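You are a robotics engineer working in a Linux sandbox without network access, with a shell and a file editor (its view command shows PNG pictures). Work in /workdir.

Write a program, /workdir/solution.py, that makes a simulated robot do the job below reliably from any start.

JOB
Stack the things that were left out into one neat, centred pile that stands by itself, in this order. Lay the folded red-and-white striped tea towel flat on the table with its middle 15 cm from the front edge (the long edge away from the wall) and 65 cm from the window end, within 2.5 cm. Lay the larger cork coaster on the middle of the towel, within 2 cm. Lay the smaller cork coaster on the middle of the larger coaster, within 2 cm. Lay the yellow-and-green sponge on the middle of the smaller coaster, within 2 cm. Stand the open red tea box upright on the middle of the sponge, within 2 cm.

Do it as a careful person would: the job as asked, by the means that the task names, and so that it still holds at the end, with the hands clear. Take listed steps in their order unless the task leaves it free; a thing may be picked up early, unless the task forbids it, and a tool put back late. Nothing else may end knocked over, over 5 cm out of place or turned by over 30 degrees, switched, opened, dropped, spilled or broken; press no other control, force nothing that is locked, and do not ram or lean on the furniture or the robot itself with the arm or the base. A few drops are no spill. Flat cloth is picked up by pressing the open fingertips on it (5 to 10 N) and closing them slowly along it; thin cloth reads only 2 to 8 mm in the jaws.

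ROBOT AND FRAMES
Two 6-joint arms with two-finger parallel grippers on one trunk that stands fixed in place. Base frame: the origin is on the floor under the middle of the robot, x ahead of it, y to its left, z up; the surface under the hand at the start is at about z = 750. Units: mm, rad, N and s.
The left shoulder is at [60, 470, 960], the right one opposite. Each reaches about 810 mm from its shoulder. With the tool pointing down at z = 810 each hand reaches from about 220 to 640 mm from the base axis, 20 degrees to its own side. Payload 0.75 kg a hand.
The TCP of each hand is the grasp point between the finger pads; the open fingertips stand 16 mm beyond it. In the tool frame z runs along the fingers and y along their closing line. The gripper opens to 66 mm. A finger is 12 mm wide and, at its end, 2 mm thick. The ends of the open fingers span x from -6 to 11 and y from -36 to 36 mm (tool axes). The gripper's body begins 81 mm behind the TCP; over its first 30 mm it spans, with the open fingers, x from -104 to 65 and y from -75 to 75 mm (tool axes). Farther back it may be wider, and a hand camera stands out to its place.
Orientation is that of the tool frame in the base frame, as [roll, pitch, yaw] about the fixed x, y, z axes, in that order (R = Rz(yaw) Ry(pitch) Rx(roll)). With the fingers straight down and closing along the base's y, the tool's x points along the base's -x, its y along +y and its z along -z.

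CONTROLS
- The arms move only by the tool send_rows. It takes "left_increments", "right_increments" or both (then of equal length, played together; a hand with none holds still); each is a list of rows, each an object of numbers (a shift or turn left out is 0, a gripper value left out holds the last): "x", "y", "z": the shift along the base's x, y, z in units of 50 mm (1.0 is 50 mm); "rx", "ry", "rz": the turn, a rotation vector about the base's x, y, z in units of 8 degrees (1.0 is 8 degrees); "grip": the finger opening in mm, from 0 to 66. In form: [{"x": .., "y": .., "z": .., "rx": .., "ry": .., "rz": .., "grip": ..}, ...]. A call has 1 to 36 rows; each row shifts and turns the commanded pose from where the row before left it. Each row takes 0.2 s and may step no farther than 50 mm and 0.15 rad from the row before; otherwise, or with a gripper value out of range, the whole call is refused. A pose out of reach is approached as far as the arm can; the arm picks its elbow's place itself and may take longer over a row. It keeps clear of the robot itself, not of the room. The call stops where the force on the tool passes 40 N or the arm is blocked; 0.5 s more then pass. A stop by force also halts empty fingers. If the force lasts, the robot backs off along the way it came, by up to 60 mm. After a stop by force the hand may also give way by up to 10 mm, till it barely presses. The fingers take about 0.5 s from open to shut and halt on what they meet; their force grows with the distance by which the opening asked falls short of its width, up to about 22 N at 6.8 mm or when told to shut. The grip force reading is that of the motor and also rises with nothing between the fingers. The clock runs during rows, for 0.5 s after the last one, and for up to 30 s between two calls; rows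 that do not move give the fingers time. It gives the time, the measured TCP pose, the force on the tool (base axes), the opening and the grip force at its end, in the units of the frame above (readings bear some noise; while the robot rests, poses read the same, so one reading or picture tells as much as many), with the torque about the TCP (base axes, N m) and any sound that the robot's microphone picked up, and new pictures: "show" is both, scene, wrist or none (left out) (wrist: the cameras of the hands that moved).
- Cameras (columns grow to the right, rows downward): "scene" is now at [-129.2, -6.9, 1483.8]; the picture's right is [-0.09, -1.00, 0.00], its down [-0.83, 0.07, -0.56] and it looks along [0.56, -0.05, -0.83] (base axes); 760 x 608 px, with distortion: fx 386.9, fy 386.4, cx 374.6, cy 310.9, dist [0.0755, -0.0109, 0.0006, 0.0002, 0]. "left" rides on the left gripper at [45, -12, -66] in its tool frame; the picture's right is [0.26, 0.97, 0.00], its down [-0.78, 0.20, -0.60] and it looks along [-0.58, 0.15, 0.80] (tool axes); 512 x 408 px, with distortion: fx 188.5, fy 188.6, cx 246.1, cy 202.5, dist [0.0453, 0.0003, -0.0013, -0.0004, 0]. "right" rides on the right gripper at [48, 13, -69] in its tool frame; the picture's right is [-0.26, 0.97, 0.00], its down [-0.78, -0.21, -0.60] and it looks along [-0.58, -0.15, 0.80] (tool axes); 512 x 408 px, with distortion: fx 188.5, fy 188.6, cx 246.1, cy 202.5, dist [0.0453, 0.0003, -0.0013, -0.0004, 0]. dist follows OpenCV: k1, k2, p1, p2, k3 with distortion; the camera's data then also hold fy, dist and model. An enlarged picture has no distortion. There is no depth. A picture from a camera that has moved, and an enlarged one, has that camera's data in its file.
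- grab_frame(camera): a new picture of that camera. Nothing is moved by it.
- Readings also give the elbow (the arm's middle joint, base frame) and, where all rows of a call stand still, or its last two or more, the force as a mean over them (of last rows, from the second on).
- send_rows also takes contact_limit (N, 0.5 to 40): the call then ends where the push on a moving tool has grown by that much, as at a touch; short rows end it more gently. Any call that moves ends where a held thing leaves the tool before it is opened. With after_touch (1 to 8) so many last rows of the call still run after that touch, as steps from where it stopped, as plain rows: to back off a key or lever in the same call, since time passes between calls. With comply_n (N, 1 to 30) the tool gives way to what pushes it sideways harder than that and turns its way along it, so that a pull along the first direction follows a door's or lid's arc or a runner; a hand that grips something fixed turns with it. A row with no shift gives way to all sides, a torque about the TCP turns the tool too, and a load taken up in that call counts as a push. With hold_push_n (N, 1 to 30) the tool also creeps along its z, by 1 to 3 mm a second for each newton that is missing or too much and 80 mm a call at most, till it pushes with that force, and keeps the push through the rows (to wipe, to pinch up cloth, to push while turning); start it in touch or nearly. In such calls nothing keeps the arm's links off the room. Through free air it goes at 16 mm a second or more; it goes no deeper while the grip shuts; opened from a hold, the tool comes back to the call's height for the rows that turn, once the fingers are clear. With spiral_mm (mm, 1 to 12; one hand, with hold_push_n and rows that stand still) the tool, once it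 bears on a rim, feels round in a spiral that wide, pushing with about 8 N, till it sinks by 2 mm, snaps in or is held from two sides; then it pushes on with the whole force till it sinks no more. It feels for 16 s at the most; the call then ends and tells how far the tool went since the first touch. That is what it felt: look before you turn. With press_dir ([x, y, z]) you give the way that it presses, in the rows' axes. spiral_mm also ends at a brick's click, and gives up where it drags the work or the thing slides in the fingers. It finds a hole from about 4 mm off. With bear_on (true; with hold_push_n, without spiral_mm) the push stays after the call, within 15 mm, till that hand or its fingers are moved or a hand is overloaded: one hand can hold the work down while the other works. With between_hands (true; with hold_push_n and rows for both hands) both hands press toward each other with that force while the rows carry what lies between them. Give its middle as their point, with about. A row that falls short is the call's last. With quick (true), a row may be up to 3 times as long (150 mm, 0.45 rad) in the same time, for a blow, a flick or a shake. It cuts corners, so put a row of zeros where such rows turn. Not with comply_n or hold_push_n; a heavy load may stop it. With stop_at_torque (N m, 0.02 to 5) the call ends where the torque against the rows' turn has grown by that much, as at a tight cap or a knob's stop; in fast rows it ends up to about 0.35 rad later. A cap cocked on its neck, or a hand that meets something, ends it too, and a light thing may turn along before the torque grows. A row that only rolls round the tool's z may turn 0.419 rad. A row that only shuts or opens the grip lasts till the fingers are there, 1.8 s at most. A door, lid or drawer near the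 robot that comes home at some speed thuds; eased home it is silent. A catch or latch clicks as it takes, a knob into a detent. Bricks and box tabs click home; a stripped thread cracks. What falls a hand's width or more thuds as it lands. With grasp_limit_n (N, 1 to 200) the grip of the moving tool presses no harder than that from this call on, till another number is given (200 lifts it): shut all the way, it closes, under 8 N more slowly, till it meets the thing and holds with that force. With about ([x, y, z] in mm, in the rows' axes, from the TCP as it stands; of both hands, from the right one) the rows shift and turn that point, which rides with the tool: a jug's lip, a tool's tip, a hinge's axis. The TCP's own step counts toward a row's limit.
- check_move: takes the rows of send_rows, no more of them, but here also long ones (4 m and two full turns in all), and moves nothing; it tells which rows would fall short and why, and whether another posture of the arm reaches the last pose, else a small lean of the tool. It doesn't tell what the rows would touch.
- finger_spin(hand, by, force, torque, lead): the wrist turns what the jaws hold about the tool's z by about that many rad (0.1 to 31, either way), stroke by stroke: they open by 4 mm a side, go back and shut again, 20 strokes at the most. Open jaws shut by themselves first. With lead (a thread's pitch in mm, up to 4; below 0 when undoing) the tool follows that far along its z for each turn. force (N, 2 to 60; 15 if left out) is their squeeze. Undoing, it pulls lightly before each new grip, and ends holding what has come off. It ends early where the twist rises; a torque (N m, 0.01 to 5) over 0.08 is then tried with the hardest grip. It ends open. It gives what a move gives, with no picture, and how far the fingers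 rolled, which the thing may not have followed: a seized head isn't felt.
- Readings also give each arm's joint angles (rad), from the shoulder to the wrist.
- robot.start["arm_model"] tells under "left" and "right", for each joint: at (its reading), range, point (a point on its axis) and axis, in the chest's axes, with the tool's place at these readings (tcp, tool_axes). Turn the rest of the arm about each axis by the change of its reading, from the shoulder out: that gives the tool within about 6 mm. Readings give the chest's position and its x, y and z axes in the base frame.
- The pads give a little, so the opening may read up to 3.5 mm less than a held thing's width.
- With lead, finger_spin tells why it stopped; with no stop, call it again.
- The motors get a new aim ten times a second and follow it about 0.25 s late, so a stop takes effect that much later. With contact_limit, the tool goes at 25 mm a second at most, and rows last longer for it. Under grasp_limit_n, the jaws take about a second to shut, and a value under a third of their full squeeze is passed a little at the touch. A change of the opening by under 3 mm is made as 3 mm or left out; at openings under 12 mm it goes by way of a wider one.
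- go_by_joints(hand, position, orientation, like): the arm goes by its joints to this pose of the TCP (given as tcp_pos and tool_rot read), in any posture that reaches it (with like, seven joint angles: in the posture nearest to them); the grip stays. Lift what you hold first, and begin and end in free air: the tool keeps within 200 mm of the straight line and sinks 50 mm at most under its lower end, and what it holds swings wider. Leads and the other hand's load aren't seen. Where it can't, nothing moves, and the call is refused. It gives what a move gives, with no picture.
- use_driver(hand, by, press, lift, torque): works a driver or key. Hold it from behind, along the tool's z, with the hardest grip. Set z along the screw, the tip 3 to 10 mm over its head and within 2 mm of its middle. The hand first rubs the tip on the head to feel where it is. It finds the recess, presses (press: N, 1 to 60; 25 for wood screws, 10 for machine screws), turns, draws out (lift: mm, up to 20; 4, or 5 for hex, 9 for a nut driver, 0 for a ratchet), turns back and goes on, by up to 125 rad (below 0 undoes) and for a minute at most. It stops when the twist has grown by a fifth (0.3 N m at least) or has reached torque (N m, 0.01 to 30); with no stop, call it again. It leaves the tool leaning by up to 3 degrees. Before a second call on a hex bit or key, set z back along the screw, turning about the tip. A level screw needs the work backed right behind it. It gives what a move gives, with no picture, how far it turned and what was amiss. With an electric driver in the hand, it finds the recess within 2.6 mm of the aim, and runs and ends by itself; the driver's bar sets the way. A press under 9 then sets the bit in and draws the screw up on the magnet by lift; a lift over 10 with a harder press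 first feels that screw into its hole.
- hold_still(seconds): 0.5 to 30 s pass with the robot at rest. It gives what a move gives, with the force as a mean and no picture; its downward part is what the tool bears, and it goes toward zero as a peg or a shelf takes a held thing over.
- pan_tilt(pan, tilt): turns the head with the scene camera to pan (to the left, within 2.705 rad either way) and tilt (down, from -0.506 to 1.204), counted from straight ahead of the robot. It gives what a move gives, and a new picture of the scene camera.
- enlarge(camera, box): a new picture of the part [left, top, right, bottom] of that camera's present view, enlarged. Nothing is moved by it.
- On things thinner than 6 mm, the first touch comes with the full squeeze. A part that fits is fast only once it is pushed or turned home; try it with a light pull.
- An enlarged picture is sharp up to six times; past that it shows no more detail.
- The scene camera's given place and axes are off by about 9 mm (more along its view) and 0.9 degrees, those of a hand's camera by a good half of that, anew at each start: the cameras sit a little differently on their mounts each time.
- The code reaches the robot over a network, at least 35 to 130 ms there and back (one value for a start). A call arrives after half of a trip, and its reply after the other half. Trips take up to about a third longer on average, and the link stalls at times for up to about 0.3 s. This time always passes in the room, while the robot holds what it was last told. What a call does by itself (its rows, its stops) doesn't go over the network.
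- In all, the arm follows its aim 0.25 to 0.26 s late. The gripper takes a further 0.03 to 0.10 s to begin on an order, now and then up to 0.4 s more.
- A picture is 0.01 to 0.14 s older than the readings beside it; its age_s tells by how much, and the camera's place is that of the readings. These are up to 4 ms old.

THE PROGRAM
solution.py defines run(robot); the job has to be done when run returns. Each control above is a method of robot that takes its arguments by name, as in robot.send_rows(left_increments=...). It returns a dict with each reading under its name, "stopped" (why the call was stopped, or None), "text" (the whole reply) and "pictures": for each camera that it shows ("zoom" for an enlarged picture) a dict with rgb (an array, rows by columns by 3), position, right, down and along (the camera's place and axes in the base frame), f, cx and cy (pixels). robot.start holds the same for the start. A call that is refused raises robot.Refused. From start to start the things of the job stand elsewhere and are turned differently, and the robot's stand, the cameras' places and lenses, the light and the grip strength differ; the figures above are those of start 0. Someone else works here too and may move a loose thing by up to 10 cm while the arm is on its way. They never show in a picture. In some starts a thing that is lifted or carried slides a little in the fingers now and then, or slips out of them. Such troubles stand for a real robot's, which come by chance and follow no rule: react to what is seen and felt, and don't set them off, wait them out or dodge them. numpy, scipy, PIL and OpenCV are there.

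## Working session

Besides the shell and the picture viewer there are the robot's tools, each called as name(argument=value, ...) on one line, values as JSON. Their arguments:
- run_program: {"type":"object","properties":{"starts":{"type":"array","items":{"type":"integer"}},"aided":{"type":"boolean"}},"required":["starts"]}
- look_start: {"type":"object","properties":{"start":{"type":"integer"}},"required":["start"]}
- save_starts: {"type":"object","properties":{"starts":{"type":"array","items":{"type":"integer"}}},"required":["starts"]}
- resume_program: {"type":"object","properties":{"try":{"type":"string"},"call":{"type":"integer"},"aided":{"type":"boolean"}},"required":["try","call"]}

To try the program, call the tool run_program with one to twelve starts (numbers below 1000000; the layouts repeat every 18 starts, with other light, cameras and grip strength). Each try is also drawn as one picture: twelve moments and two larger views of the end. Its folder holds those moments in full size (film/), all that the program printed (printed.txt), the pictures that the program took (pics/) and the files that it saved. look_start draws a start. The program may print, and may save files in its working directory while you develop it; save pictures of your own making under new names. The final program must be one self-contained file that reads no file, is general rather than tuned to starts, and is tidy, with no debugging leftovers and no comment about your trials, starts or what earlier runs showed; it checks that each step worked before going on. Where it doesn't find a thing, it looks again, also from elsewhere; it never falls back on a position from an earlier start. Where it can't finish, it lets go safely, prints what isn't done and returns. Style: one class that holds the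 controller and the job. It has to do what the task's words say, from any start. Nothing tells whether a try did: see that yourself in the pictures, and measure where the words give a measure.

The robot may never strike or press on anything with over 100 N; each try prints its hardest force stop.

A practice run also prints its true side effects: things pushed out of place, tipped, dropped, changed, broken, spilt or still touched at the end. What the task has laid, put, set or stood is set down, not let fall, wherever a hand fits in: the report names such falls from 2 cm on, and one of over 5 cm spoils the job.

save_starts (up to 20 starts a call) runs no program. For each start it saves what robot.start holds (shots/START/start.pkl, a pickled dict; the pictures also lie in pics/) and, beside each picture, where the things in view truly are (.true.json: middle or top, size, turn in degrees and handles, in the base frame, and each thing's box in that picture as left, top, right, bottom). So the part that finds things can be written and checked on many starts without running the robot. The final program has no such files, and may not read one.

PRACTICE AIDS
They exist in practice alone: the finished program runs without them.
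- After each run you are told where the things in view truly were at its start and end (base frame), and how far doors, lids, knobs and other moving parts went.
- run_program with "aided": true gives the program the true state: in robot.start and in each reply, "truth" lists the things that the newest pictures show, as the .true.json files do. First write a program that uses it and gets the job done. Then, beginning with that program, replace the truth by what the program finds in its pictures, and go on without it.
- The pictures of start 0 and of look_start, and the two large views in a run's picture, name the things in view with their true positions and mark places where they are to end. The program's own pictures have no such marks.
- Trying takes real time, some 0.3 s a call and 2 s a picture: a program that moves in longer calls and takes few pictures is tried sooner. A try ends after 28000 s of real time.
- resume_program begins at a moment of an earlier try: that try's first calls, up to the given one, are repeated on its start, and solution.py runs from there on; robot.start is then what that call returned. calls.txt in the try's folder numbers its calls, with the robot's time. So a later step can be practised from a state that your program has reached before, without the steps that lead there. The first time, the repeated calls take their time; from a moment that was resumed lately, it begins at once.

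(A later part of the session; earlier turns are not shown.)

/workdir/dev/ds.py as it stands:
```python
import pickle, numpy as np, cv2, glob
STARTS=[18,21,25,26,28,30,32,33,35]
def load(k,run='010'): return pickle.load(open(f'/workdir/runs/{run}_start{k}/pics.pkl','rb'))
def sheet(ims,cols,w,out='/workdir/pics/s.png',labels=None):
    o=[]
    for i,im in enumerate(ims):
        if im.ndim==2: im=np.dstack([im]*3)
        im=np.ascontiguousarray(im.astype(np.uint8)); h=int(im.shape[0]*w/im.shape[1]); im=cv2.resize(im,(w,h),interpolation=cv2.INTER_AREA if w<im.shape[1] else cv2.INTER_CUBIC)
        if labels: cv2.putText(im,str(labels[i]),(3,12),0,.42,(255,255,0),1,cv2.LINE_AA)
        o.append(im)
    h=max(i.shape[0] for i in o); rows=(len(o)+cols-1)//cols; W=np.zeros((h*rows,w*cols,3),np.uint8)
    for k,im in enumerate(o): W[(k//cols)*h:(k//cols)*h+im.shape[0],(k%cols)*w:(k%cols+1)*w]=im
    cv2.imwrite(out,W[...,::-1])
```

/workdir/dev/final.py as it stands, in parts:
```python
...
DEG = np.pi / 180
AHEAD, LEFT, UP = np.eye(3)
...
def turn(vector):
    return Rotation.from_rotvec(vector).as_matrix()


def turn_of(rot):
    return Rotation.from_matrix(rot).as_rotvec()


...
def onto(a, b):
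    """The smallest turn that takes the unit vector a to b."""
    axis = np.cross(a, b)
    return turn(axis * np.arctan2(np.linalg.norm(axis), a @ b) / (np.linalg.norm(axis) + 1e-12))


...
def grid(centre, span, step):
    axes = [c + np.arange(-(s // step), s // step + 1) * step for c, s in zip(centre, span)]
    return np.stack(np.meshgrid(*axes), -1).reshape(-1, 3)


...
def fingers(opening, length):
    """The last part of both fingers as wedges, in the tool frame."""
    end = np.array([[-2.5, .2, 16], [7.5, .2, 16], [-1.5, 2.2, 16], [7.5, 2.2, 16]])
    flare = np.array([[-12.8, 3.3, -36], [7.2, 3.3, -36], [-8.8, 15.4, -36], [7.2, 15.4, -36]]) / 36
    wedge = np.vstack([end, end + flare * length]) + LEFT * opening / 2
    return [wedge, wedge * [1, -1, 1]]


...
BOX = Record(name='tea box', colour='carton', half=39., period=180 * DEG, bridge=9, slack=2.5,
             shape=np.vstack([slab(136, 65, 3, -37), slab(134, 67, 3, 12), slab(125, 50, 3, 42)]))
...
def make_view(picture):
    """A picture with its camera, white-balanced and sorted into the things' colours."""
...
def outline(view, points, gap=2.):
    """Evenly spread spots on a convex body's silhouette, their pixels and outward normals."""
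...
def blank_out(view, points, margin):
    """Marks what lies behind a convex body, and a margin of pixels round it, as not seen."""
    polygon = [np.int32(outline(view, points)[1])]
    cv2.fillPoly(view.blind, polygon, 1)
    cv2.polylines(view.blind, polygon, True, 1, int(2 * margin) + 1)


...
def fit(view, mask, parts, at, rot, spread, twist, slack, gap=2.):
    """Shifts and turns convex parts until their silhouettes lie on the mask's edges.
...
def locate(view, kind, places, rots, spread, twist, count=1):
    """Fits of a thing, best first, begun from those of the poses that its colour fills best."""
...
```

View /workdir/runs/012_start0/film.png

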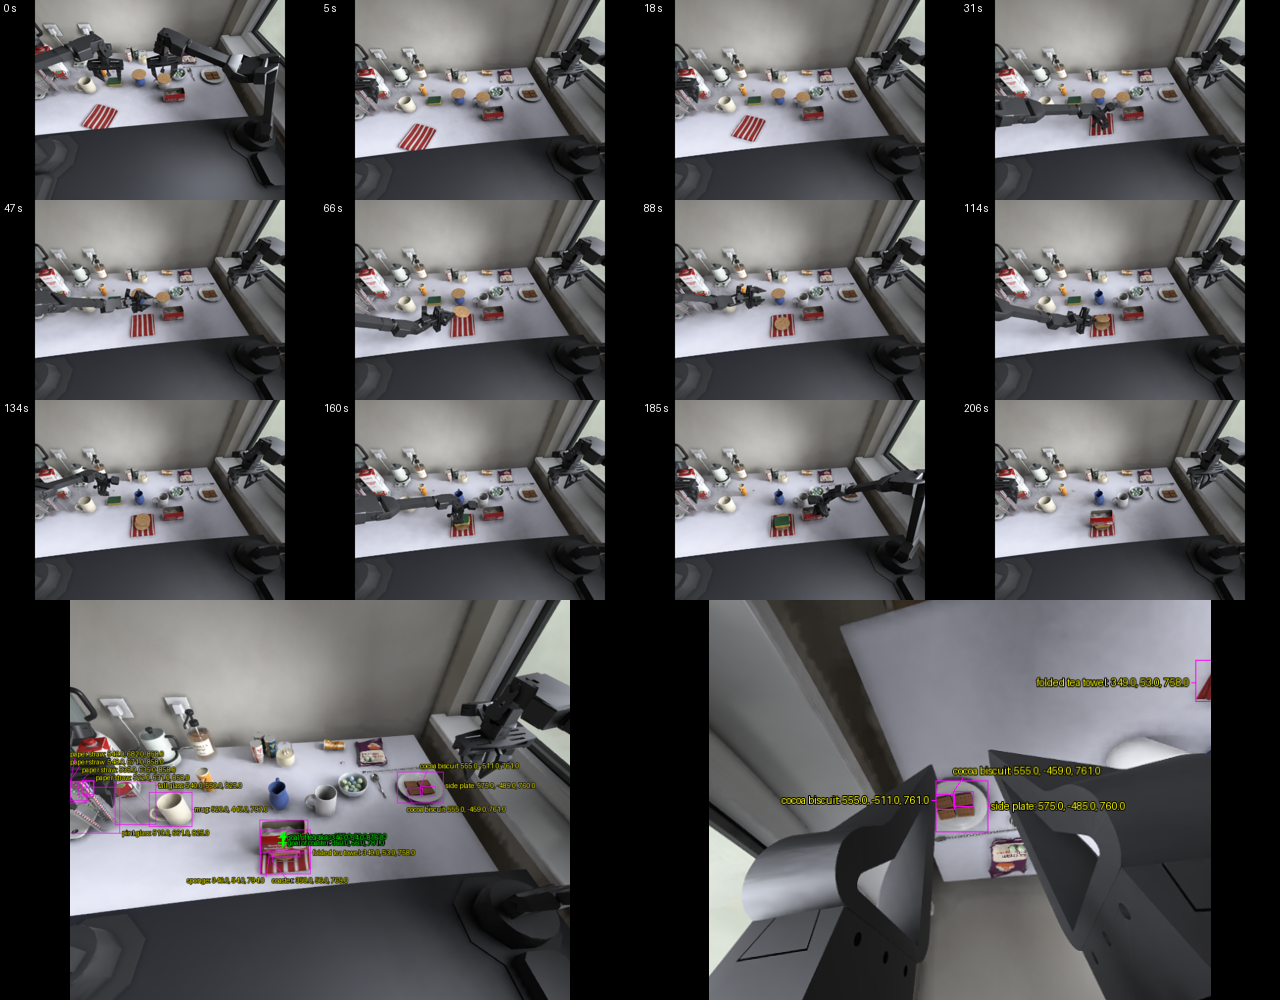

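```bash
cd /workdir; sed -e 's/np.float64//g; s/ F \[/ F[/; s/  */ /g' runs/012_start0/log.txt | cut -c1-170
```

```text
 #1 swing_to l [ 320.2 429.8 1055. ] [ 0.2 -0.2 -0. ] F[11. -2. 5.] op 66.0 0.0 [ 9 -18 106 0 91 9]
 #2 swing_to r [ 321.1 -430.2 1054.8] [ 1.1 -0.2 -0.2] F[12. 3. 7.] op 66.0 0.1 [ 9 -18 106 0 91 9]
 v2 measure sponge exp [562.4 261.5 760.8] <[558.2 258.1 764.7] yaw 90 tilt 0.0 sup 1.00 sh 1.00> TRUE [575.0, 260.0, 766.0] yaw None tilt None
head [ 2.1 3.7 -1.8] [0. 0. 1.3]
== lay_towel
 v4 measure tea towel exp [273.6 323.3 758.5] <[272.1 321.7 758.5] yaw 67 tilt 0.4 sup 0.82 sh 0.82> TRUE [289.0, 324.0, 758.0] yaw 66.0 tilt 0
 edge [ 477.3 -600. 750. ] [ 0.9 -100. 0. ]
 edge [197.6 0. 750. ] [-100. 0. 0.]
 #9 swing_to l [243.3 321.8 990.6] [0.7 0.1 0.6] F[ 9. -6. 4.] op 66.0 0.1 [ 41 -25 125 -2 76 27]
 v5 fingers [-10.6 -1.2 14.6] sh 0.67
 v5 look tea towel exp [272.1 321.7 758.5] <[243.8 334.9 754.6] yaw 66 tilt 0.0> sup 0.86 sh 0.86 skew [6.3 4.8 0. ] TRUE [289.0, 324.0, 758.0] yaw 66.0 tilt 0
 edge [156.8 337.2 746.1] [-100. 2.6 0. ]
 #11 swing_to l [ 320.8 428.8 1054.4] [ 0.8 -1.2 -0.6] F[-10. 1. -8.] op 66.0 0.2 [ 9 -17 106 0 91 9]
 v6 measure tea towel exp [272.1 321.7 758.5] <[272.1 321.9 758.4] yaw 67 tilt 0.6 sup 0.83 sh 0.83> TRUE [289.0, 324.0, 758.0] yaw 66.0 tilt 0
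 find_goal [335.1 48.8 750. ] offset [0. 0. 0.]
== slide tea towel <[272.1 321.7 758.5] yaw 67 tilt 0.4 sup 0.82 sh 0.82>
 #13 swing_to l [272.4 321.7 906.3] [ 0.3 0. -0.6] F[1. 1. 6.] op 66.0 0.0 [ 28 -17 136 12 54 -58]
 #14 move l [270.5 320. 779. ] [-1.6 -1.7 0.1] F[ 2. -2. 7.] op 66.0 0.0 [ 28 5 146 25 23 -74]
 v7 measure tea towel exp [272.1 321.7 758.5] None TRUE [352.0, 268.0, 758.0] yaw 68.0 tilt 0
!! slide RuntimeError('the tea towel is not where it was')
== let_go
 #16 move l [271.8 321.5 950.4] [1.3 1.5 0.4] F[ 2. -2. -8.] op 66.0 0.1 [ 28 -21 131 10 63 -56]
 #17 swing_to l [ 320.9 429.3 1054.6] [ 0.9 -0.7 -0.4] F[-10. 1. -8.] op 66.0 0.0 [ 9 -17 106 0 91 9]
== lay_towel
 v9 measure tea towel exp [335.5 267.7 758.6] <[334.2 266.1 758.5] yaw 68 tilt 0.5 sup 0.97 sh 0.97> TRUE [352.0, 268.0, 758.0] yaw 68.0 tilt 0
== slide tea towel <[334.2 266.1 758.5] yaw 68 tilt 0.5 sup 0.97 sh 0.97>
 #20 swing_to l [334.3 267.2 905.5] [ 0.1 1.1 -1.5] F[ 2. -0. 6.] op 66.0 0.1 [ 31 -2 121 11 54 -53]
 #21 move l [335.6 265.6 778.7] [ 1.4 -0.5 -0.3] F[ 1. -3. 6.] op 66.0 0.1 [ 31 15 129 18 29 -63]
 v10 measure tea towel exp [334.2 266.1 758.5] <[333.9 267.2 758.6] yaw 68 tilt 0.6 sup 0.98 sh 0.68> TRUE [352.0, 268.0, 758.0] yaw 68.0 tilt 0
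 v11 measure tea towel exp [339. 55.4 758.6] <[339.7 59.4 758.3] yaw 89 tilt 0.6 sup 0.98 sh 0.66> TRUE [358.0, 61.0, 756.0] yaw 89.0 tilt 0
 v12 measure tea towel exp [337.5 49.3 758.3] <[337.9 49.6 758.1] yaw 90 tilt 0.7 sup 0.98 sh 0.66> TRUE [355.0, 51.0, 757.0] yaw 89.0 tilt 0
 #30 swing_to l [331.4 45.2 883. ] [ 0.4 -1.2 2.2] F[ 0. 0. -8.] op 66.0 0.1 [58 27 83 -1 61 2]
 #31 move l [331. 44.8 952. ] [-0.5 -0.3 2. ] F[ 0. -1. -8.] op 66.0 0.0 [58 23 75 0 72 1]
 #32 swing_to l [ 319.9 429.3 1055.2] [-0.1 -0.7 0.2] F[12. -2. 4.] op 66.0 0.1 [ 9 -18 107 0 91 8]
 v13 measure tea towel exp [335.1 48.8 758.5] <[331.7 51.3 758.3] yaw -1 tilt 0.3 sup 0.98 sh 0.98> TRUE [348.0, 53.0, 758.0] yaw 89.0 tilt 0
 v15 measure coaster exp [545.2 70.6 843.3] <[534.7 68.6 851.7] yaw -2 tilt 0.0 sup 1.00 sh 1.00> TRUE [550.0, 70.0, 853.0] yaw -90.0 tilt 0
 v16 measure coaster exp [ 494.8 -102.7 838.4] <[ 482.9 -101.4 848.8] yaw -1 tilt 0.0 sup 1.00 sh 1.00> TRUE [500.0, -100.0, 848.0] yaw -90.0 tilt 0
== lay_coaster <[ 482.9 -101.4 848.8] yaw -1 tilt 0.0 sup 1.00 sh 1.00>
== pinch_coaster <[ 482.9 -101.4 848.8] yaw -1 tilt 0.0 sup 1.00 sh 1.00>
 #37 swing_to l [439.6 -0.8 958.5] [ 0.6 -0.2 -0.3] F[-9. 9. 3.] op 66.0 0.1 [ 43 23 103 -57 -26 136]
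 #38 move l [448.6 -7.7 896.3] [5.6 2.1 2.5] F[-8. 9. 6.] op 66.0 0.0 [ 43 32 102 -44 -31 122]
 #39 move l [442.4 -8.8 892.2] [-0.6 0.9 -1.6] F[ 1. -2. 5.] op 66.0 0.1 [ 44 33 103 -44 -32 121]
 v17 look coaster exp [ 482.9 -101.4 848.8] <[520.8 -83.8 852.3] yaw -0 tilt 0.0> sup 1.00 sh 1.00 skew [2.6 2.4 0. ] TRUE [500.0, -100.0, 848.0] yaw -90.0 tilt 0
 #41 move l [490.5 -17.1 861.2] [-1.6 0.6 -1.1] F[-11. 8. 6.] op 66.0 0.1 [ 40 43 92 -46 -36 120]
 v18 look coaster exp [520.8 -83.8 852.3] <[520.9 -84.2 855. ] yaw -1 tilt 0.0> sup 0.94 sh 0.94 skew [ 2.3 2.6 -0. ] TRUE [500.0, -100.0, 848.0] yaw -90.0 tilt 0
 #43 move l [498. -31.2 859.2] [ 0.3 -0.1 1.3] F[-11. 12. 6.] op 66.0 0.1 [ 41 45 88 -46 -34 122]
 v19 look coaster exp [520.9 -84.2 855. ] <[520.2 -84.7 855.1] yaw -0 tilt 0.0> sup 0.94 sh 0.94 skew [2.6 2.2 0. ] TRUE [500.0, -100.0, 848.0] yaw -90.0 tilt 0
 #45 move l [504. -47.3 854.1] [ 0.4 -0.7 -1.5] F[-11. 12. 5.] op 66.0 0.2 [ 42 48 83 -47 -32 124]
 #46 move l [503.7 -46.5 854. ] [ 0.1 0.2 -1.6] F[ 9. -10. -10.] op 66.0 0.1 [ 42 48 83 -48 -32 125]
 #47 move l [505. -46. 855.9] [1.3 0.7 0.3] F[ 13. -12. -9.] op 66.0 0.0 [ 42 48 83 -48 -32 124]
 #48 grip l [503.6 -46.4 857.9] F[10. -8. -1.] op 6.0 17.6 [ 42 48 84 -47 -32 124]
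 #49 move l [502.8 -46.1 908.5] [-0.8 0.3 0.6] F[-1. 1. -9.] op 5.2 15.4 [ 42 41 84 -56 -28 133]
 #50 move l [345.6 98.2 909.1] [-0.4 2.7 -2.6] F[ 9. -9. -9.] op 5.2 15.2 [ 54 10 138 6 -38 87]
== lower left coaster
 #51 move l [344. 95.1 882.4] [-2. -0.4 0.2] F[-2. 6. 7.] op 5.2 15.2 [ 54 17 138 6 -45 87]
 v20 measure coaster exp [331.1 49.3 859.3] <[335.4 43. 866.5] yaw -143 tilt 18.9 sup 0.98 sh 0.89> TRUE [352.0, 44.0, 867.0] yaw -75.0 tilt 19
 watch <[ 0.8 -9.7 45.5] yaw 1 tilt 94.9> offset [37.3 16.7 6.4]
 #53 move l [343.3 102. 823.7] [1. 0.9 0.8] F[-4. 6. 8.] op 5.2 14.9 [ 54 25 138 5 -47 89]
 v21 measure coaster exp [334. 50.7 803.7] <[333.7 50.9 803. ] yaw -144 tilt 24.1 sup 0.99 sh 0.89> TRUE [349.0, 52.0, 804.0] yaw -76.0 tilt 24
 watch <[ 0.9 -8.9 45.6] yaw 0 tilt 95.0> offset [37.3 16.7 6.4]
 #55 move l [344.8 101.3 807. ] [2.1 0.4 0.3] F[-3. 7. 10.] op 5.2 15.3 [ 54 29 136 5 -50 89]
 #56 move l [348.1 95.4 805.2] [-0.6 -1.3 -1.8] F[-4. 5. 7.] op 60.0 0.0 [ 54 30 135 4 -49 88]
 #57 move l [333.1 121.2 813. ] [4.4 0.7 3. ] F[ 6. -5. -11.] op 60.0 0.0 [ 54 27 142 6 -53 89]
 #58 move l [321.2 133.2 958.6] [2.1 1.2 1.5] F[ 1. -0. -12.] op 66.0 0.1 [ 54 -7 142 12 -20 81]
 #59 swing_to l [ 320.6 429.9 1056.6] [ 0.6 -0.1 1.6] F[ 1. -2. -8.] op 66.0 0.1 [ 9 -18 106 0 91 9]
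 v22 measure coaster exp [331.7 51.3 769.8] <[333. 54. 769.6] yaw 2 tilt 0.1 sup 0.98 sh 0.98> TRUE [350.0, 56.0, 770.0] yaw -76.0 tilt 0
== lay_coaster <[534.7 68.6 851.7] yaw -2 tilt 0.0 sup 1.00 sh 1.00>
== pinch_coaster <[534.7 68.6 851.7] yaw -2 tilt 0.0 sup 1.00 sh 1.00>
 #61 swing_to l [503.5 170.8 966.4] [-2.6 -2.6 -1.7] F[-1. -2. 4.] op 66.0 0.0 [ 22 13 118 -62 -34 135]
 #62 move l [513.2 165.3 902.1] [ 1.1 -0.1 -0.9] F[-9. 5. 5.] op 66.0 0.1 [ 23 24 118 -48 -39 120]
 v23 look coaster exp [572. 85.3 858.1] <[568. 90. 858.8] yaw -0 tilt 0.0> sup 0.99 sh 0.99 skew [1.4 2.6 0. ] TRUE [550.0, 70.0, 853.0] yaw -90.0 tilt 0
 #64 move l [524.2 148.7 869.3] [-0.8 1.1 0.5] F[-9. 5. 7.] op 66.0 0.1 [ 25 32 114 -40 -44 111]
 v24 look coaster exp [568. 90. 858.8] <[569.5 90.5 857. ] yaw -1 tilt 0.0> sup 0.91 sh 0.91 skew [ 1.5 3.3 -0. ] TRUE [550.0, 70.0, 853.0] yaw -90.0 tilt 0
 #66 move l [534.9 137.5 860.7] [0.1 0.6 0.7] F[-9. 6. 7.] op 66.0 0.1 [ 25 35 111 -39 -44 110]
 v25 look coaster exp [569.5 90.5 857. ] <[568.9 90.7 857.5] yaw 1 tilt 0.0> sup 0.93 sh 0.93 skew [ 1.4 3.4 -0. ] TRUE [550.0, 70.0, 853.0] yaw -90.0 tilt 0
 #68 move l [543.7 123.7 857.4] [-0.3 -0.2 -0.7] F[-10. 6. 6.] op 66.0 0.1 [ 27 37 107 -39 -43 111]
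 #69 grip l [545.1 122.7 857.3] F[-2. 2. 4.] op 7.5 7.3 [ 27 37 107 -38 -42 111]
 #70 move l [544.3 122.3 906.8] [-0.8 -0.4 -0.5] F[ 8. -5. -10.] op 5.8 3.6 [ 27 30 107 -44 -37 117]
 #71 move l [345.6 104.4 911.8] [1.4 0.8 2.3] F[ 9. -7. -11.] op 5.8 3.4 [ 54 10 140 7 -39 85]
== lower left coaster
 #72 move l [342.1 103.2 886.3] [-2.1 -0.4 -1.2] F[ 1. -2. 6.] op 5.8 3.1 [ 54 14 140 6 -43 85]
 v26 measure coaster exp [331.8 51.9 863.3] <[330.9 52.9 869.4] yaw -143 tilt 21.6 sup 0.71 sh 0.61> TRUE [347.0, 54.0, 869.0] yaw -91.0 tilt 22
 watch <[ 0.1 -5. 37.8] yaw 2 tilt 92.9> offset [34.3 22.1 5.8]
 #74 move l [344.5 101.5 826.9] [-1. -0.5 -0.3] F[-4. 6. 9.] op 5.8 3.3 [ 54 26 138 5 -50 88]
 v27 measure coaster exp [333.3 51.9 808.5] <[314.1 52.4 811.1] yaw 158 tilt 17.8 sup 0.64 sh 0.54> TRUE [348.0, 52.0, 808.0] yaw -91.0 tilt 24
 watch <[14.3 -1.2 25.3] yaw 46 tilt 110.6> offset [34.3 22.1 5.8]
 #76 move l [365.6 99.3 812.9] [-0.5 -1.1 2.1] F[-3. 1. -9.] op 7.0 6.4 [ 49 22 128 -11 -19 116]
 #77 move l [371.9 97.9 810.7] [ 2.4 3.2 -2.2] F[-7. 7. 6.] op 60.0 0.0 [ 48 23 126 -10 -18 116]
 #78 move l [350.1 117.6 817.3] [ 0.5 -0.8 1.5] F[ 9. -7. -8.] op 60.0 0.1 [ 49 19 133 -10 -21 116]
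 #79 move l [345. 126.2 917.4] [ 5.1 -3.7 -45.5] F[ 5. 2. -4.] op 63.0 0.1 [ 49 0 132 -56 -3 163]
 #80 move l [345.3 125.7 917.9] [ 0.3 -0.5 -32.1] F[ 1. 1. -2.] op 63.0 0.1 [ 49 0 132 -58 -3 164]
 #81 swing_to l [ 320.5 429.2 1056.3] [ 0.5 -0.8 1.3] F[ 1. -2. -8.] op 63.0 0.1 [ 9 -18 106 0 91 9]
 v28 measure coaster exp [333. 54. 775.6] <[330.4 53.2 775.5] yaw 2 tilt 0.1 sup 0.58 sh 0.58> TRUE [350.0, 56.0, 770.0] yaw -77.0 tilt 0
 v30 measure sponge exp [558.8 259.8 766. ] <[558.1 258.1 766. ] yaw 90 tilt 0.0 sup 1.00 sh 1.00> TRUE [575.0, 260.0, 766.0] yaw None tilt None
== lay_sponge <[558.1 258.1 766. ] yaw 90 tilt 0.0 sup 1.00 sh 1.00>
== take_sponge <[558.1 258.1 766. ] yaw 90 tilt 0.0 sup 1.00 sh 1.00>
 #85 swing_to l [592.8 280. 948.1] [ 0.4 -0.1 0.3] F[-17. 6. -3.] op 63.0 0.0 [ 19 30 67 3 65 -73]
 #86 grip l [593.7 278.8 948.6] F[-19. 6. -4.] op 66.0 0.1 [ 19 30 66 3 65 -73]
 #87 move l [586. 274.7 846.6] [ 0.9 -5.5 -0.3] F[1. 0. 5.] op 66.0 0.0 [ 19 34 80 4 47 -74]
 #88 move l [591. 281.3 851. ] [5.9 1.1 4.1] F[-17. 5. -1.] op 66.0 0.1 [ 19 35 78 2 48 -74]
 #89 move l [587.9 279.5 858.9] [ 2.8 -0.6 12. ] F[19. -7. -3.] op 66.0 0.0 [ 19 34 79 3 49 -74]
 #90 move l [585.1 281.5 847.6] [0. 1.4 0.7] F[2. 0. 6.] op 66.0 0.1 [ 19 34 79 3 49 -74]
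 v31 look sponge exp [592.4 280.2 771.8] <[574.1 261.2 768.6] yaw 89 tilt 0.0> sup 0.98 sh 0.85 skew [ 0.9 -0.8 0. ] TRUE [575.0, 260.0, 766.0] yaw None tilt None
 #92 move l [568.5 261.8 807.7] [1.6 0.5 0. ] F[ 2. -0. 4.] op 66.0 0.1 [ 21 37 84 4 42 -73]
 v32 look sponge exp [574.1 261.2 768.6] <[575.4 262.7 768.1] yaw 90 tilt 0.0> sup 0.91 sh 0.90 skew [ 0.9 -0.9 0. ] TRUE [575.0, 260.0, 766.0] yaw None tilt None
 #94 move l [567.1 262.3 798.3] [-1.1 -0.4 0.1] F[ 3. -0. 5.] op 66.0 0.0 [ 21 37 85 4 41 -73]
 v33 look sponge exp [575.4 262.7 768.1] <[575.9 263.4 768.6] yaw 90 tilt 0.0> sup 0.98 sh 0.98 skew [ 1.1 -1.7 0. ] TRUE [575.0, 260.0, 766.0] yaw None tilt None
 #96 move l [569.5 263.9 786. ] [0.8 0.4 0.3] F[-13. 4. 4.] op 66.0 0.1 [ 21 39 83 5 41 -73]
 #97 move l [577.2 262.9 785.4] [ 0.6 -0.5 -0.3] F[-16. 6. 3.] op 66.0 0.1 [ 21 40 81 5 41 -73]
 #99 move l [583.4 263.4 777. ] [ 1.5 0. -0.3] F[-22. 6. 2.] op 66.0 0.1 [ 19 50 62 9 63 -76]
 #101 move l [583.1 263.8 767.2] [ 0.2 0.4 -1.1] F[-10. 4. 4.] op 66.0 0.0 [ 19 51 62 10 63 -75]
 v36 look sponge exp [582.9 263.4 768.6] <[582.3 262.4 769.6] yaw 87 tilt 0.0> sup 1.00 sh 0.84 skew [ 2.8 -1.2 -0. ] TRUE [582.0, 261.0, 766.0] yaw None tilt None
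 #103 grip l [582.6 264.5 765.5] F[ 2. -1. 4.] op 54.2 3.7 [ 19 52 62 10 63 -75]
 #104 move l [578.9 264.8 816.9] [ 2.7 -0.7 1.9] F[19. -6. -5.] op 54.2 3.1 [ 19 46 62 9 67 -74]
 #105 move l [350.2 264.7 816.5] [ 1.7 -0.8 1.5] F[11. -4. -5.] op 54.2 3.7 [ 31 12 123 11 40 -67]
== lower left sponge
 #106 move l [349.5 60.2 814.1] [ 1.2 -0.5 -0.9] F[-10. 14. 1.] op 54.2 3.0 [ 53 33 87 5 52 -37]
 v37 measure sponge exp [331.6 52.7 815.6] <[332.8 54.3 814.9] yaw 91 tilt 1.9 sup 0.85 sh 0.44> TRUE [350.0, 56.0, 813.0] yaw None tilt None
 watch <[-0.9 1.2 -3.2] yaw 2 tilt 174.9> offset [17.8 5.4 2.6]
 #108 move l [348.2 60.1 801.2] [ 1.1 0.9 -0.6] F[-9. 14. 2.] op 54.2 3.5 [ 54 35 86 4 52 -36]
 v38 measure sponge exp [331.5 54.1 801.9] <[332. 54.2 801.9] yaw 90 tilt 0.3 sup 0.88 sh 0.42> TRUE [349.0, 56.0, 800.0] yaw None tilt None
 watch <[-0.9 1.6 -3.1] yaw 2 tilt 174.9> offset [17.8 5.4 2.6]
 #110 move l [346.6 58.3 794. ] [-0. -0.9 2.2] F[0. 2. 6.] op 54.2 3.6 [ 54 36 86 4 51 -36]
 #111 grip l [345.1 58.6 791.3] F[ 2. -3. 4.] op 66.0 0.2 [ 54 36 86 5 51 -37]
 #113 move l [344.5 58.4 822.2] [-0.6 -0.1 0.9] F[-0. 0. -9.] op 66.0 0.0 [ 54 33 85 5 55 -37]
 #115 move l [344.7 59.6 951.9] [0.2 1.1 1.9] F[ 1. -0. -8.] op 66.0 0.0 [ 54 25 73 3 75 -35]
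 #116 swing_to l [ 319.7 429.7 1055.6] [-0.3 -0.3 0.6] F[10. -4. 4.] op 66.0 0.0 [ 9 -18 106 0 91 9]
 v41 measure sponge exp [330.4 53.2 794.5] <[330.1 52.4 794.5] yaw 91 tilt 0.0 sup 0.98 sh 0.98> TRUE [346.0, 54.0, 795.0] yaw None tilt None
 v43 measure tea box exp [ 380.2 -158. 788.9] <[ 379.3 -158.1 789. ] yaw 90 tilt 0.1 sup 0.87 sh 0.87> TRUE [395.0, -156.0, 789.0] yaw -90.0 tilt 0
== lay_box <[ 379.3 -158.1 789. ] yaw 90 tilt 0.1 sup 0.87 sh 0.87>
 #120 swing_to r [ 370.6 -153. 971.2] [ 1.5 -0.4 0.6] F[-10. -8. -2.] op 66.0 0.1 [ 35 6 101 26 58 -66]
 #121 move r [ 369. -152.6 890.6] [-0. 0.1 0. ] F[3. 1. 6.] op 42.0 0.0 [ 35 12 109 32 46 -75]
 #122 move r [ 368.7 -153. 847.1] [-0.4 -0.4 -1.5] F[2. 0. 7.] op 42.0 0.1 [ 35 17 112 36 40 -81]
 v44 measure tea box exp [ 379.3 -158.1 789. ] <[ 379.2 -158. 789. ] yaw 89 tilt 0.2 sup 0.84 sh 0.64> TRUE [395.0, -156.0, 789.0] yaw -90.0 tilt 0
 #124 move r [ 368.8 -152.6 808.9] [-0.3 0.1 0.3] F[3. 1. 6.] op 42.0 0.1 [ 35 22 113 42 35 -88]
 #125 grip r [ 368.3 -152.6 806.9] F[1. 2. 4.] op 2.8 12.2 [ 35 22 114 43 34 -88]
 #126 move r [ 367.5 -152.4 888.8] [-0.7 0.2 -0.7] F[ -0. 2. -12.] op 2.8 11.2 [ 36 12 110 32 45 -75]
 v45 measure tea box exp [ 378.6 -157.9 870.9] <[ 382.7 -157.9 865.8] yaw 90 tilt 7.7 sup 0.87 sh 0.62> TRUE [395.0, -156.0, 870.0] yaw -86.0 tilt 1
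 watch <[ 9.6 -33. 18.1] yaw -180 tilt 145.0> offset [17.8 5.4 2.6]
 #128 move r [ 314.9 -154.5 893.2] [-0. -1.8 -1.4] F[12. 9. -5.] op 2.8 11.2 [ 41 5 119 32 42 -70]
 v46 measure tea box exp [ 330. -160.2 870. ] <[ 333.5 -161.1 865.3] yaw 90 tilt 9.2 sup 0.93 sh 0.61> TRUE [343.0, -158.0, 874.0] yaw -86.0 tilt 1
 watch <[ 12.5 -36.5 21.9] yaw 180 tilt 144.5> offset [17.8 5.4 2.6]
== lower right tea box
 #130 move r [306.4 54. 893.1] [-3. -0.5 -0.7] F[ -9. -17. -2.] op 2.8 11.0 [ 60 28 87 25 35 -50]
 #131 move r [308. 54.8 893.3] [-1.4 0.3 -0.5] F[-10. -15. -1.] op 2.8 11.0 [ 60 28 87 25 35 -50]
 v47 measure tea box exp [328.6 52.7 868.9] <[327.2 53.6 868.2] yaw 95 tilt 7.8 sup 0.89 sh 0.42> TRUE [337.0, 54.0, 877.0] yaw -84.0 tilt 8
 watch <[ 12.1 -35. 22.9] yaw 177 tilt 151.5> offset [17.8 5.4 2.6]
 #133 move r [312.6 57.5 884.4] [ 0.1 -0.9 0.9] F[-10. -18. -2.] op 2.8 11.5 [ 60 33 78 18 45 -39]
 v48 measure tea box exp [330.2 51.7 856.3] <[331.8 54.4 856.5] yaw 96 tilt 1.0 sup 0.88 sh 0.43> TRUE [342.0, 52.0, 866.0] yaw -88.0 tilt 1
 watch <[ 9.6 -36.6 24.1] yaw 172 tilt 152.2> offset [17.8 5.4 2.6]
 #135 move r [311. 58. 868.7] [-0. -0.7 -4. ] F[2. 2. 5.] op 2.8 11.5 [ 61 34 79 15 43 -32]
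 #136 grip r [309.7 58.3 867.3] F[2. 2. 4.] op 30.5 0.0 [ 61 34 79 15 43 -32]
 #137 move r [310.4 60.4 930.4] [0.8 2.1 3.1] F[ 1. 0. -8.] op 30.5 0.1 [ 61 30 73 13 52 -29]
 #138 swing_to r [ 320.5 -429.4 1054.7] [ 0.5 0.6 -0.3] F[13. 3. 5.] op 30.5 0.1 [ 9 -18 106 0 91 9]
 v49 measure tea box exp [330.1 52.4 849.5] <[323.4 46.6 849.5] yaw 87 tilt 0.1 sup 0.76 sh 0.76> TRUE [339.0, 49.0, 849.0] yaw -92.0 tilt 1
t 205.5
```

```bash
cd /workdir; cat > dev/t6.py <<'EOF'
import sys,time; sys.path.insert(0,'/workdir/dev')
from ds import *; from final import *
np.set_printoptions(precision=1,suppress=True,linewidth=200)
ims=[];lab=[]
print([(i,p['cam'],p['tag']) for i,p in enumerate(load(18))])
for k in STARTS:
    P=load(k); mount=None
    for i,p in enumerate(P):
        if p['cam']!='right': continue
        T=[t for t in p['truth'] if 'tea box' in t['name']]
        if not T: continue
        s=p['state']; tcp=np.array(s['right_tcp_pos']); R=Rotation.from_euler('xyz',s['right_tool_rot']).as_matrix(); u=make_view(p); u.position,u.axes=R.T@(u.position-tcp),R.T@u.axes
        seen=Record(at=np.zeros(3)); op=s['right_opening']
        for _ in range(2): seen=fit(u,u.colours['finger'].astype(np.float32),fingers(op,30),seen.at,np.eye(3),6.,.3,.5,gap=1.)
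        u.position,u.axes=seen.rot.T@(u.position-seen.at),seen.rot.T@u.axes
        for f in fingers(op,60): blank_out(u,f,3)
        u.position,u.axes=tcp+R@u.position,R@u.axes; c=np.array(T[0]['centre']); r0=turn(UP*T[0]['yaw']*DEG)
        F=locate(u,BOX,grid(c,[35,35,17],5.),[r0],15.,[3.,3.,6.]); im=p['rgb'].copy()
        if F:
            f=F[0]; fix=onto(f.rot[:,2],UP)
            for q in outline(u,f.at+BOX.shape@f.rot.T)[1][::2]: cv2.circle(im,tuple(np.int32(q)),1,(0,255,255),-1)
            print(k,i,seen.at,'%.2f'%seen.share,tcp+fix@(f.at-tcp)-c,turn_of(fix)/DEG,'%.2f %.2f'%(f.support,f.share))
        ims.append(im); lab.append(f'{k} {i}')
sheet(ims[:12],4,380,labels=lab)
EOF
python3 dev/t6.py
```

```text
[(0, 'scene', 'start'), (1, 'scene', 'survey'), (2, 'scene', 'towel'), (3, 'scene', 'coasters'), (4, 'scene', 'sponge'), (5, 'scene', 'box'), (6, 'left', 'towel'), (7, 'left', 'finger'), (8, 'left', 'finger'), (9, 'left', 'coasterA'), (10, 'left', 'coasterB'), (11, 'left', 'coasterA'), (12, 'left', 'coasterB'), (13, 'left', 'spongeA'), (14, 'left', 'spongeB'), (15, 'right', 'boxA'), (16, 'right', 'boxB'), (17, 'right', 'finger')]
18 15 [1.1 2.1 7.6] 0.69 [ 9.8  8.  -3.3] [ 0.5 -3.7  0. ] 0.82 0.82
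18 16 [1.1 2.4 7.5] 0.69 [ -1.4   5.4 -10.8] [1.8 0.5 0. ] 0.85 0.85
18 17 [0.7 2.2 7.9] 0.60 [-0.9  9.9 -5. ] [8.6 1.8 0. ] 0.91 0.59
21 15 [ 2.3  0.1 -0.4] 0.69 [ 6.6  2.1 -2.6] [ 1.4 -5.2  0. ] 0.87 0.87
21 16 [ 2.3 -0.1 -0.5] 0.52 [ 3.5  0.9 -1.1] [ 0.9 -5.9  0. ] 0.80 0.72
21 17 [ 1.4 -0.2  1.5] 0.45 [-2.5  5.7  5.9] [ 6.  -1.6  0. ] 0.93 0.79
25 15 [ -0.7   7.4 -10.3] 0.68 [ 5.7 11.1  0.3] [-0.1 -4.2  0. ] 0.76 0.76
25 16 [-2.4  8.5 -7. ] 0.50 [ 2.8  7.1 11.8] [ 2.6 -4.3  0. ] 0.78 0.67
25 17 [-2.1  7.4 -8.5] 0.46 [-0.7  7.6  1.2] [-2.6 -1.   0. ] 0.79 0.65
26 15 [ 2.   2.1 -2.4] 0.59 [3.1 3.5 4.5] [-1.2 -3.7  0. ] 0.85 0.85
26 16 [0.4 2.8 1.1] 0.53 [-5.3 -2.3 12.6] [-6.1  2.3  0. ] 0.73 0.64
26 17 [ 1.6  2.6 -2.2] 0.46 [-5.4 14.5 -2.4] [2.4 2.3 0. ] 0.74 0.64
28 15 [-1.8  2.6  3.8] 0.70 [  1.6  10.5 -16.9] [ 1.3 -3.4  0. ] 0.75 0.75
28 16 [-3.2  3.8  7.8] 0.51 [-6.9  3.8 -9.2] [-1.8 -0.8  0. ] 0.71 0.64
28 17 [-2.1  2.9  4. ] 0.49 [-5.2  4.7 -9.8] [-0.4 -0.8  0. ] 0.85 0.69
30 15 [-6.7  2.8  7.7] 0.50 [  4.6   8.7 -10.3] [ 0.4 -2.5  0. ] 0.80 0.80
30 16 [-6.5  2.6  5.8] 0.46 [0.5 3.4 2.7] [ 0.7 -0.1  0. ] 0.87 0.78
30 17 [-6.9  2.7  7.3] 0.46 [3.2 3.3 3. ] [ 1.  -2.7  0. ] 0.84 0.69
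32 15 [ 5.2  0.2 -6.4] 0.61 [17.2 -3.  -2.4] [-4.1 -2.3  0. ] 0.93 0.93
32 16 [ 5.3  0.4 -6.5] 0.58 [ 9.8  0.5 -2.3] [-1.6 -0.7  0. ] 0.75 0.64
32 17 [ 5.   0.3 -6.3] 0.64 [ 9.3  0.6 -1.9] [-1.6 -0.3  0. ] 0.81 0.63
33 15 [ 4.2 -4.2  1. ] 0.66 [-3.9 -3.1 -3.3] [0.6 0.5 0. ] 0.89 0.89
33 16 [ 3.8 -4.2  1.9] 0.58 [-10.8  -5.9   2. ] [-3.   3.4  0. ] 0.75 0.67
33 17 [ -1.2 -12.5  24.1] 0.26 [ 3.8 -5.5 21.1] [ 2.7 -2.1  0. ] 0.76 0.54
35 15 [-1.  -2.2  3.3] 0.57 [-1.1 -0.4  1.6] [-0.8 -1.4  0. ] 0.83 0.83
35 16 [-1.5 -2.1  2.9] 0.53 [-4.4 -3.4  7.1] [-4.1  1.3  0. ] 0.74 0.67
35 17 [-1.7 -2.3  4.3] 0.42 [-4.2 -2.7  8.2] [-3.5  1.3  0. ] 0.80 0.68
```

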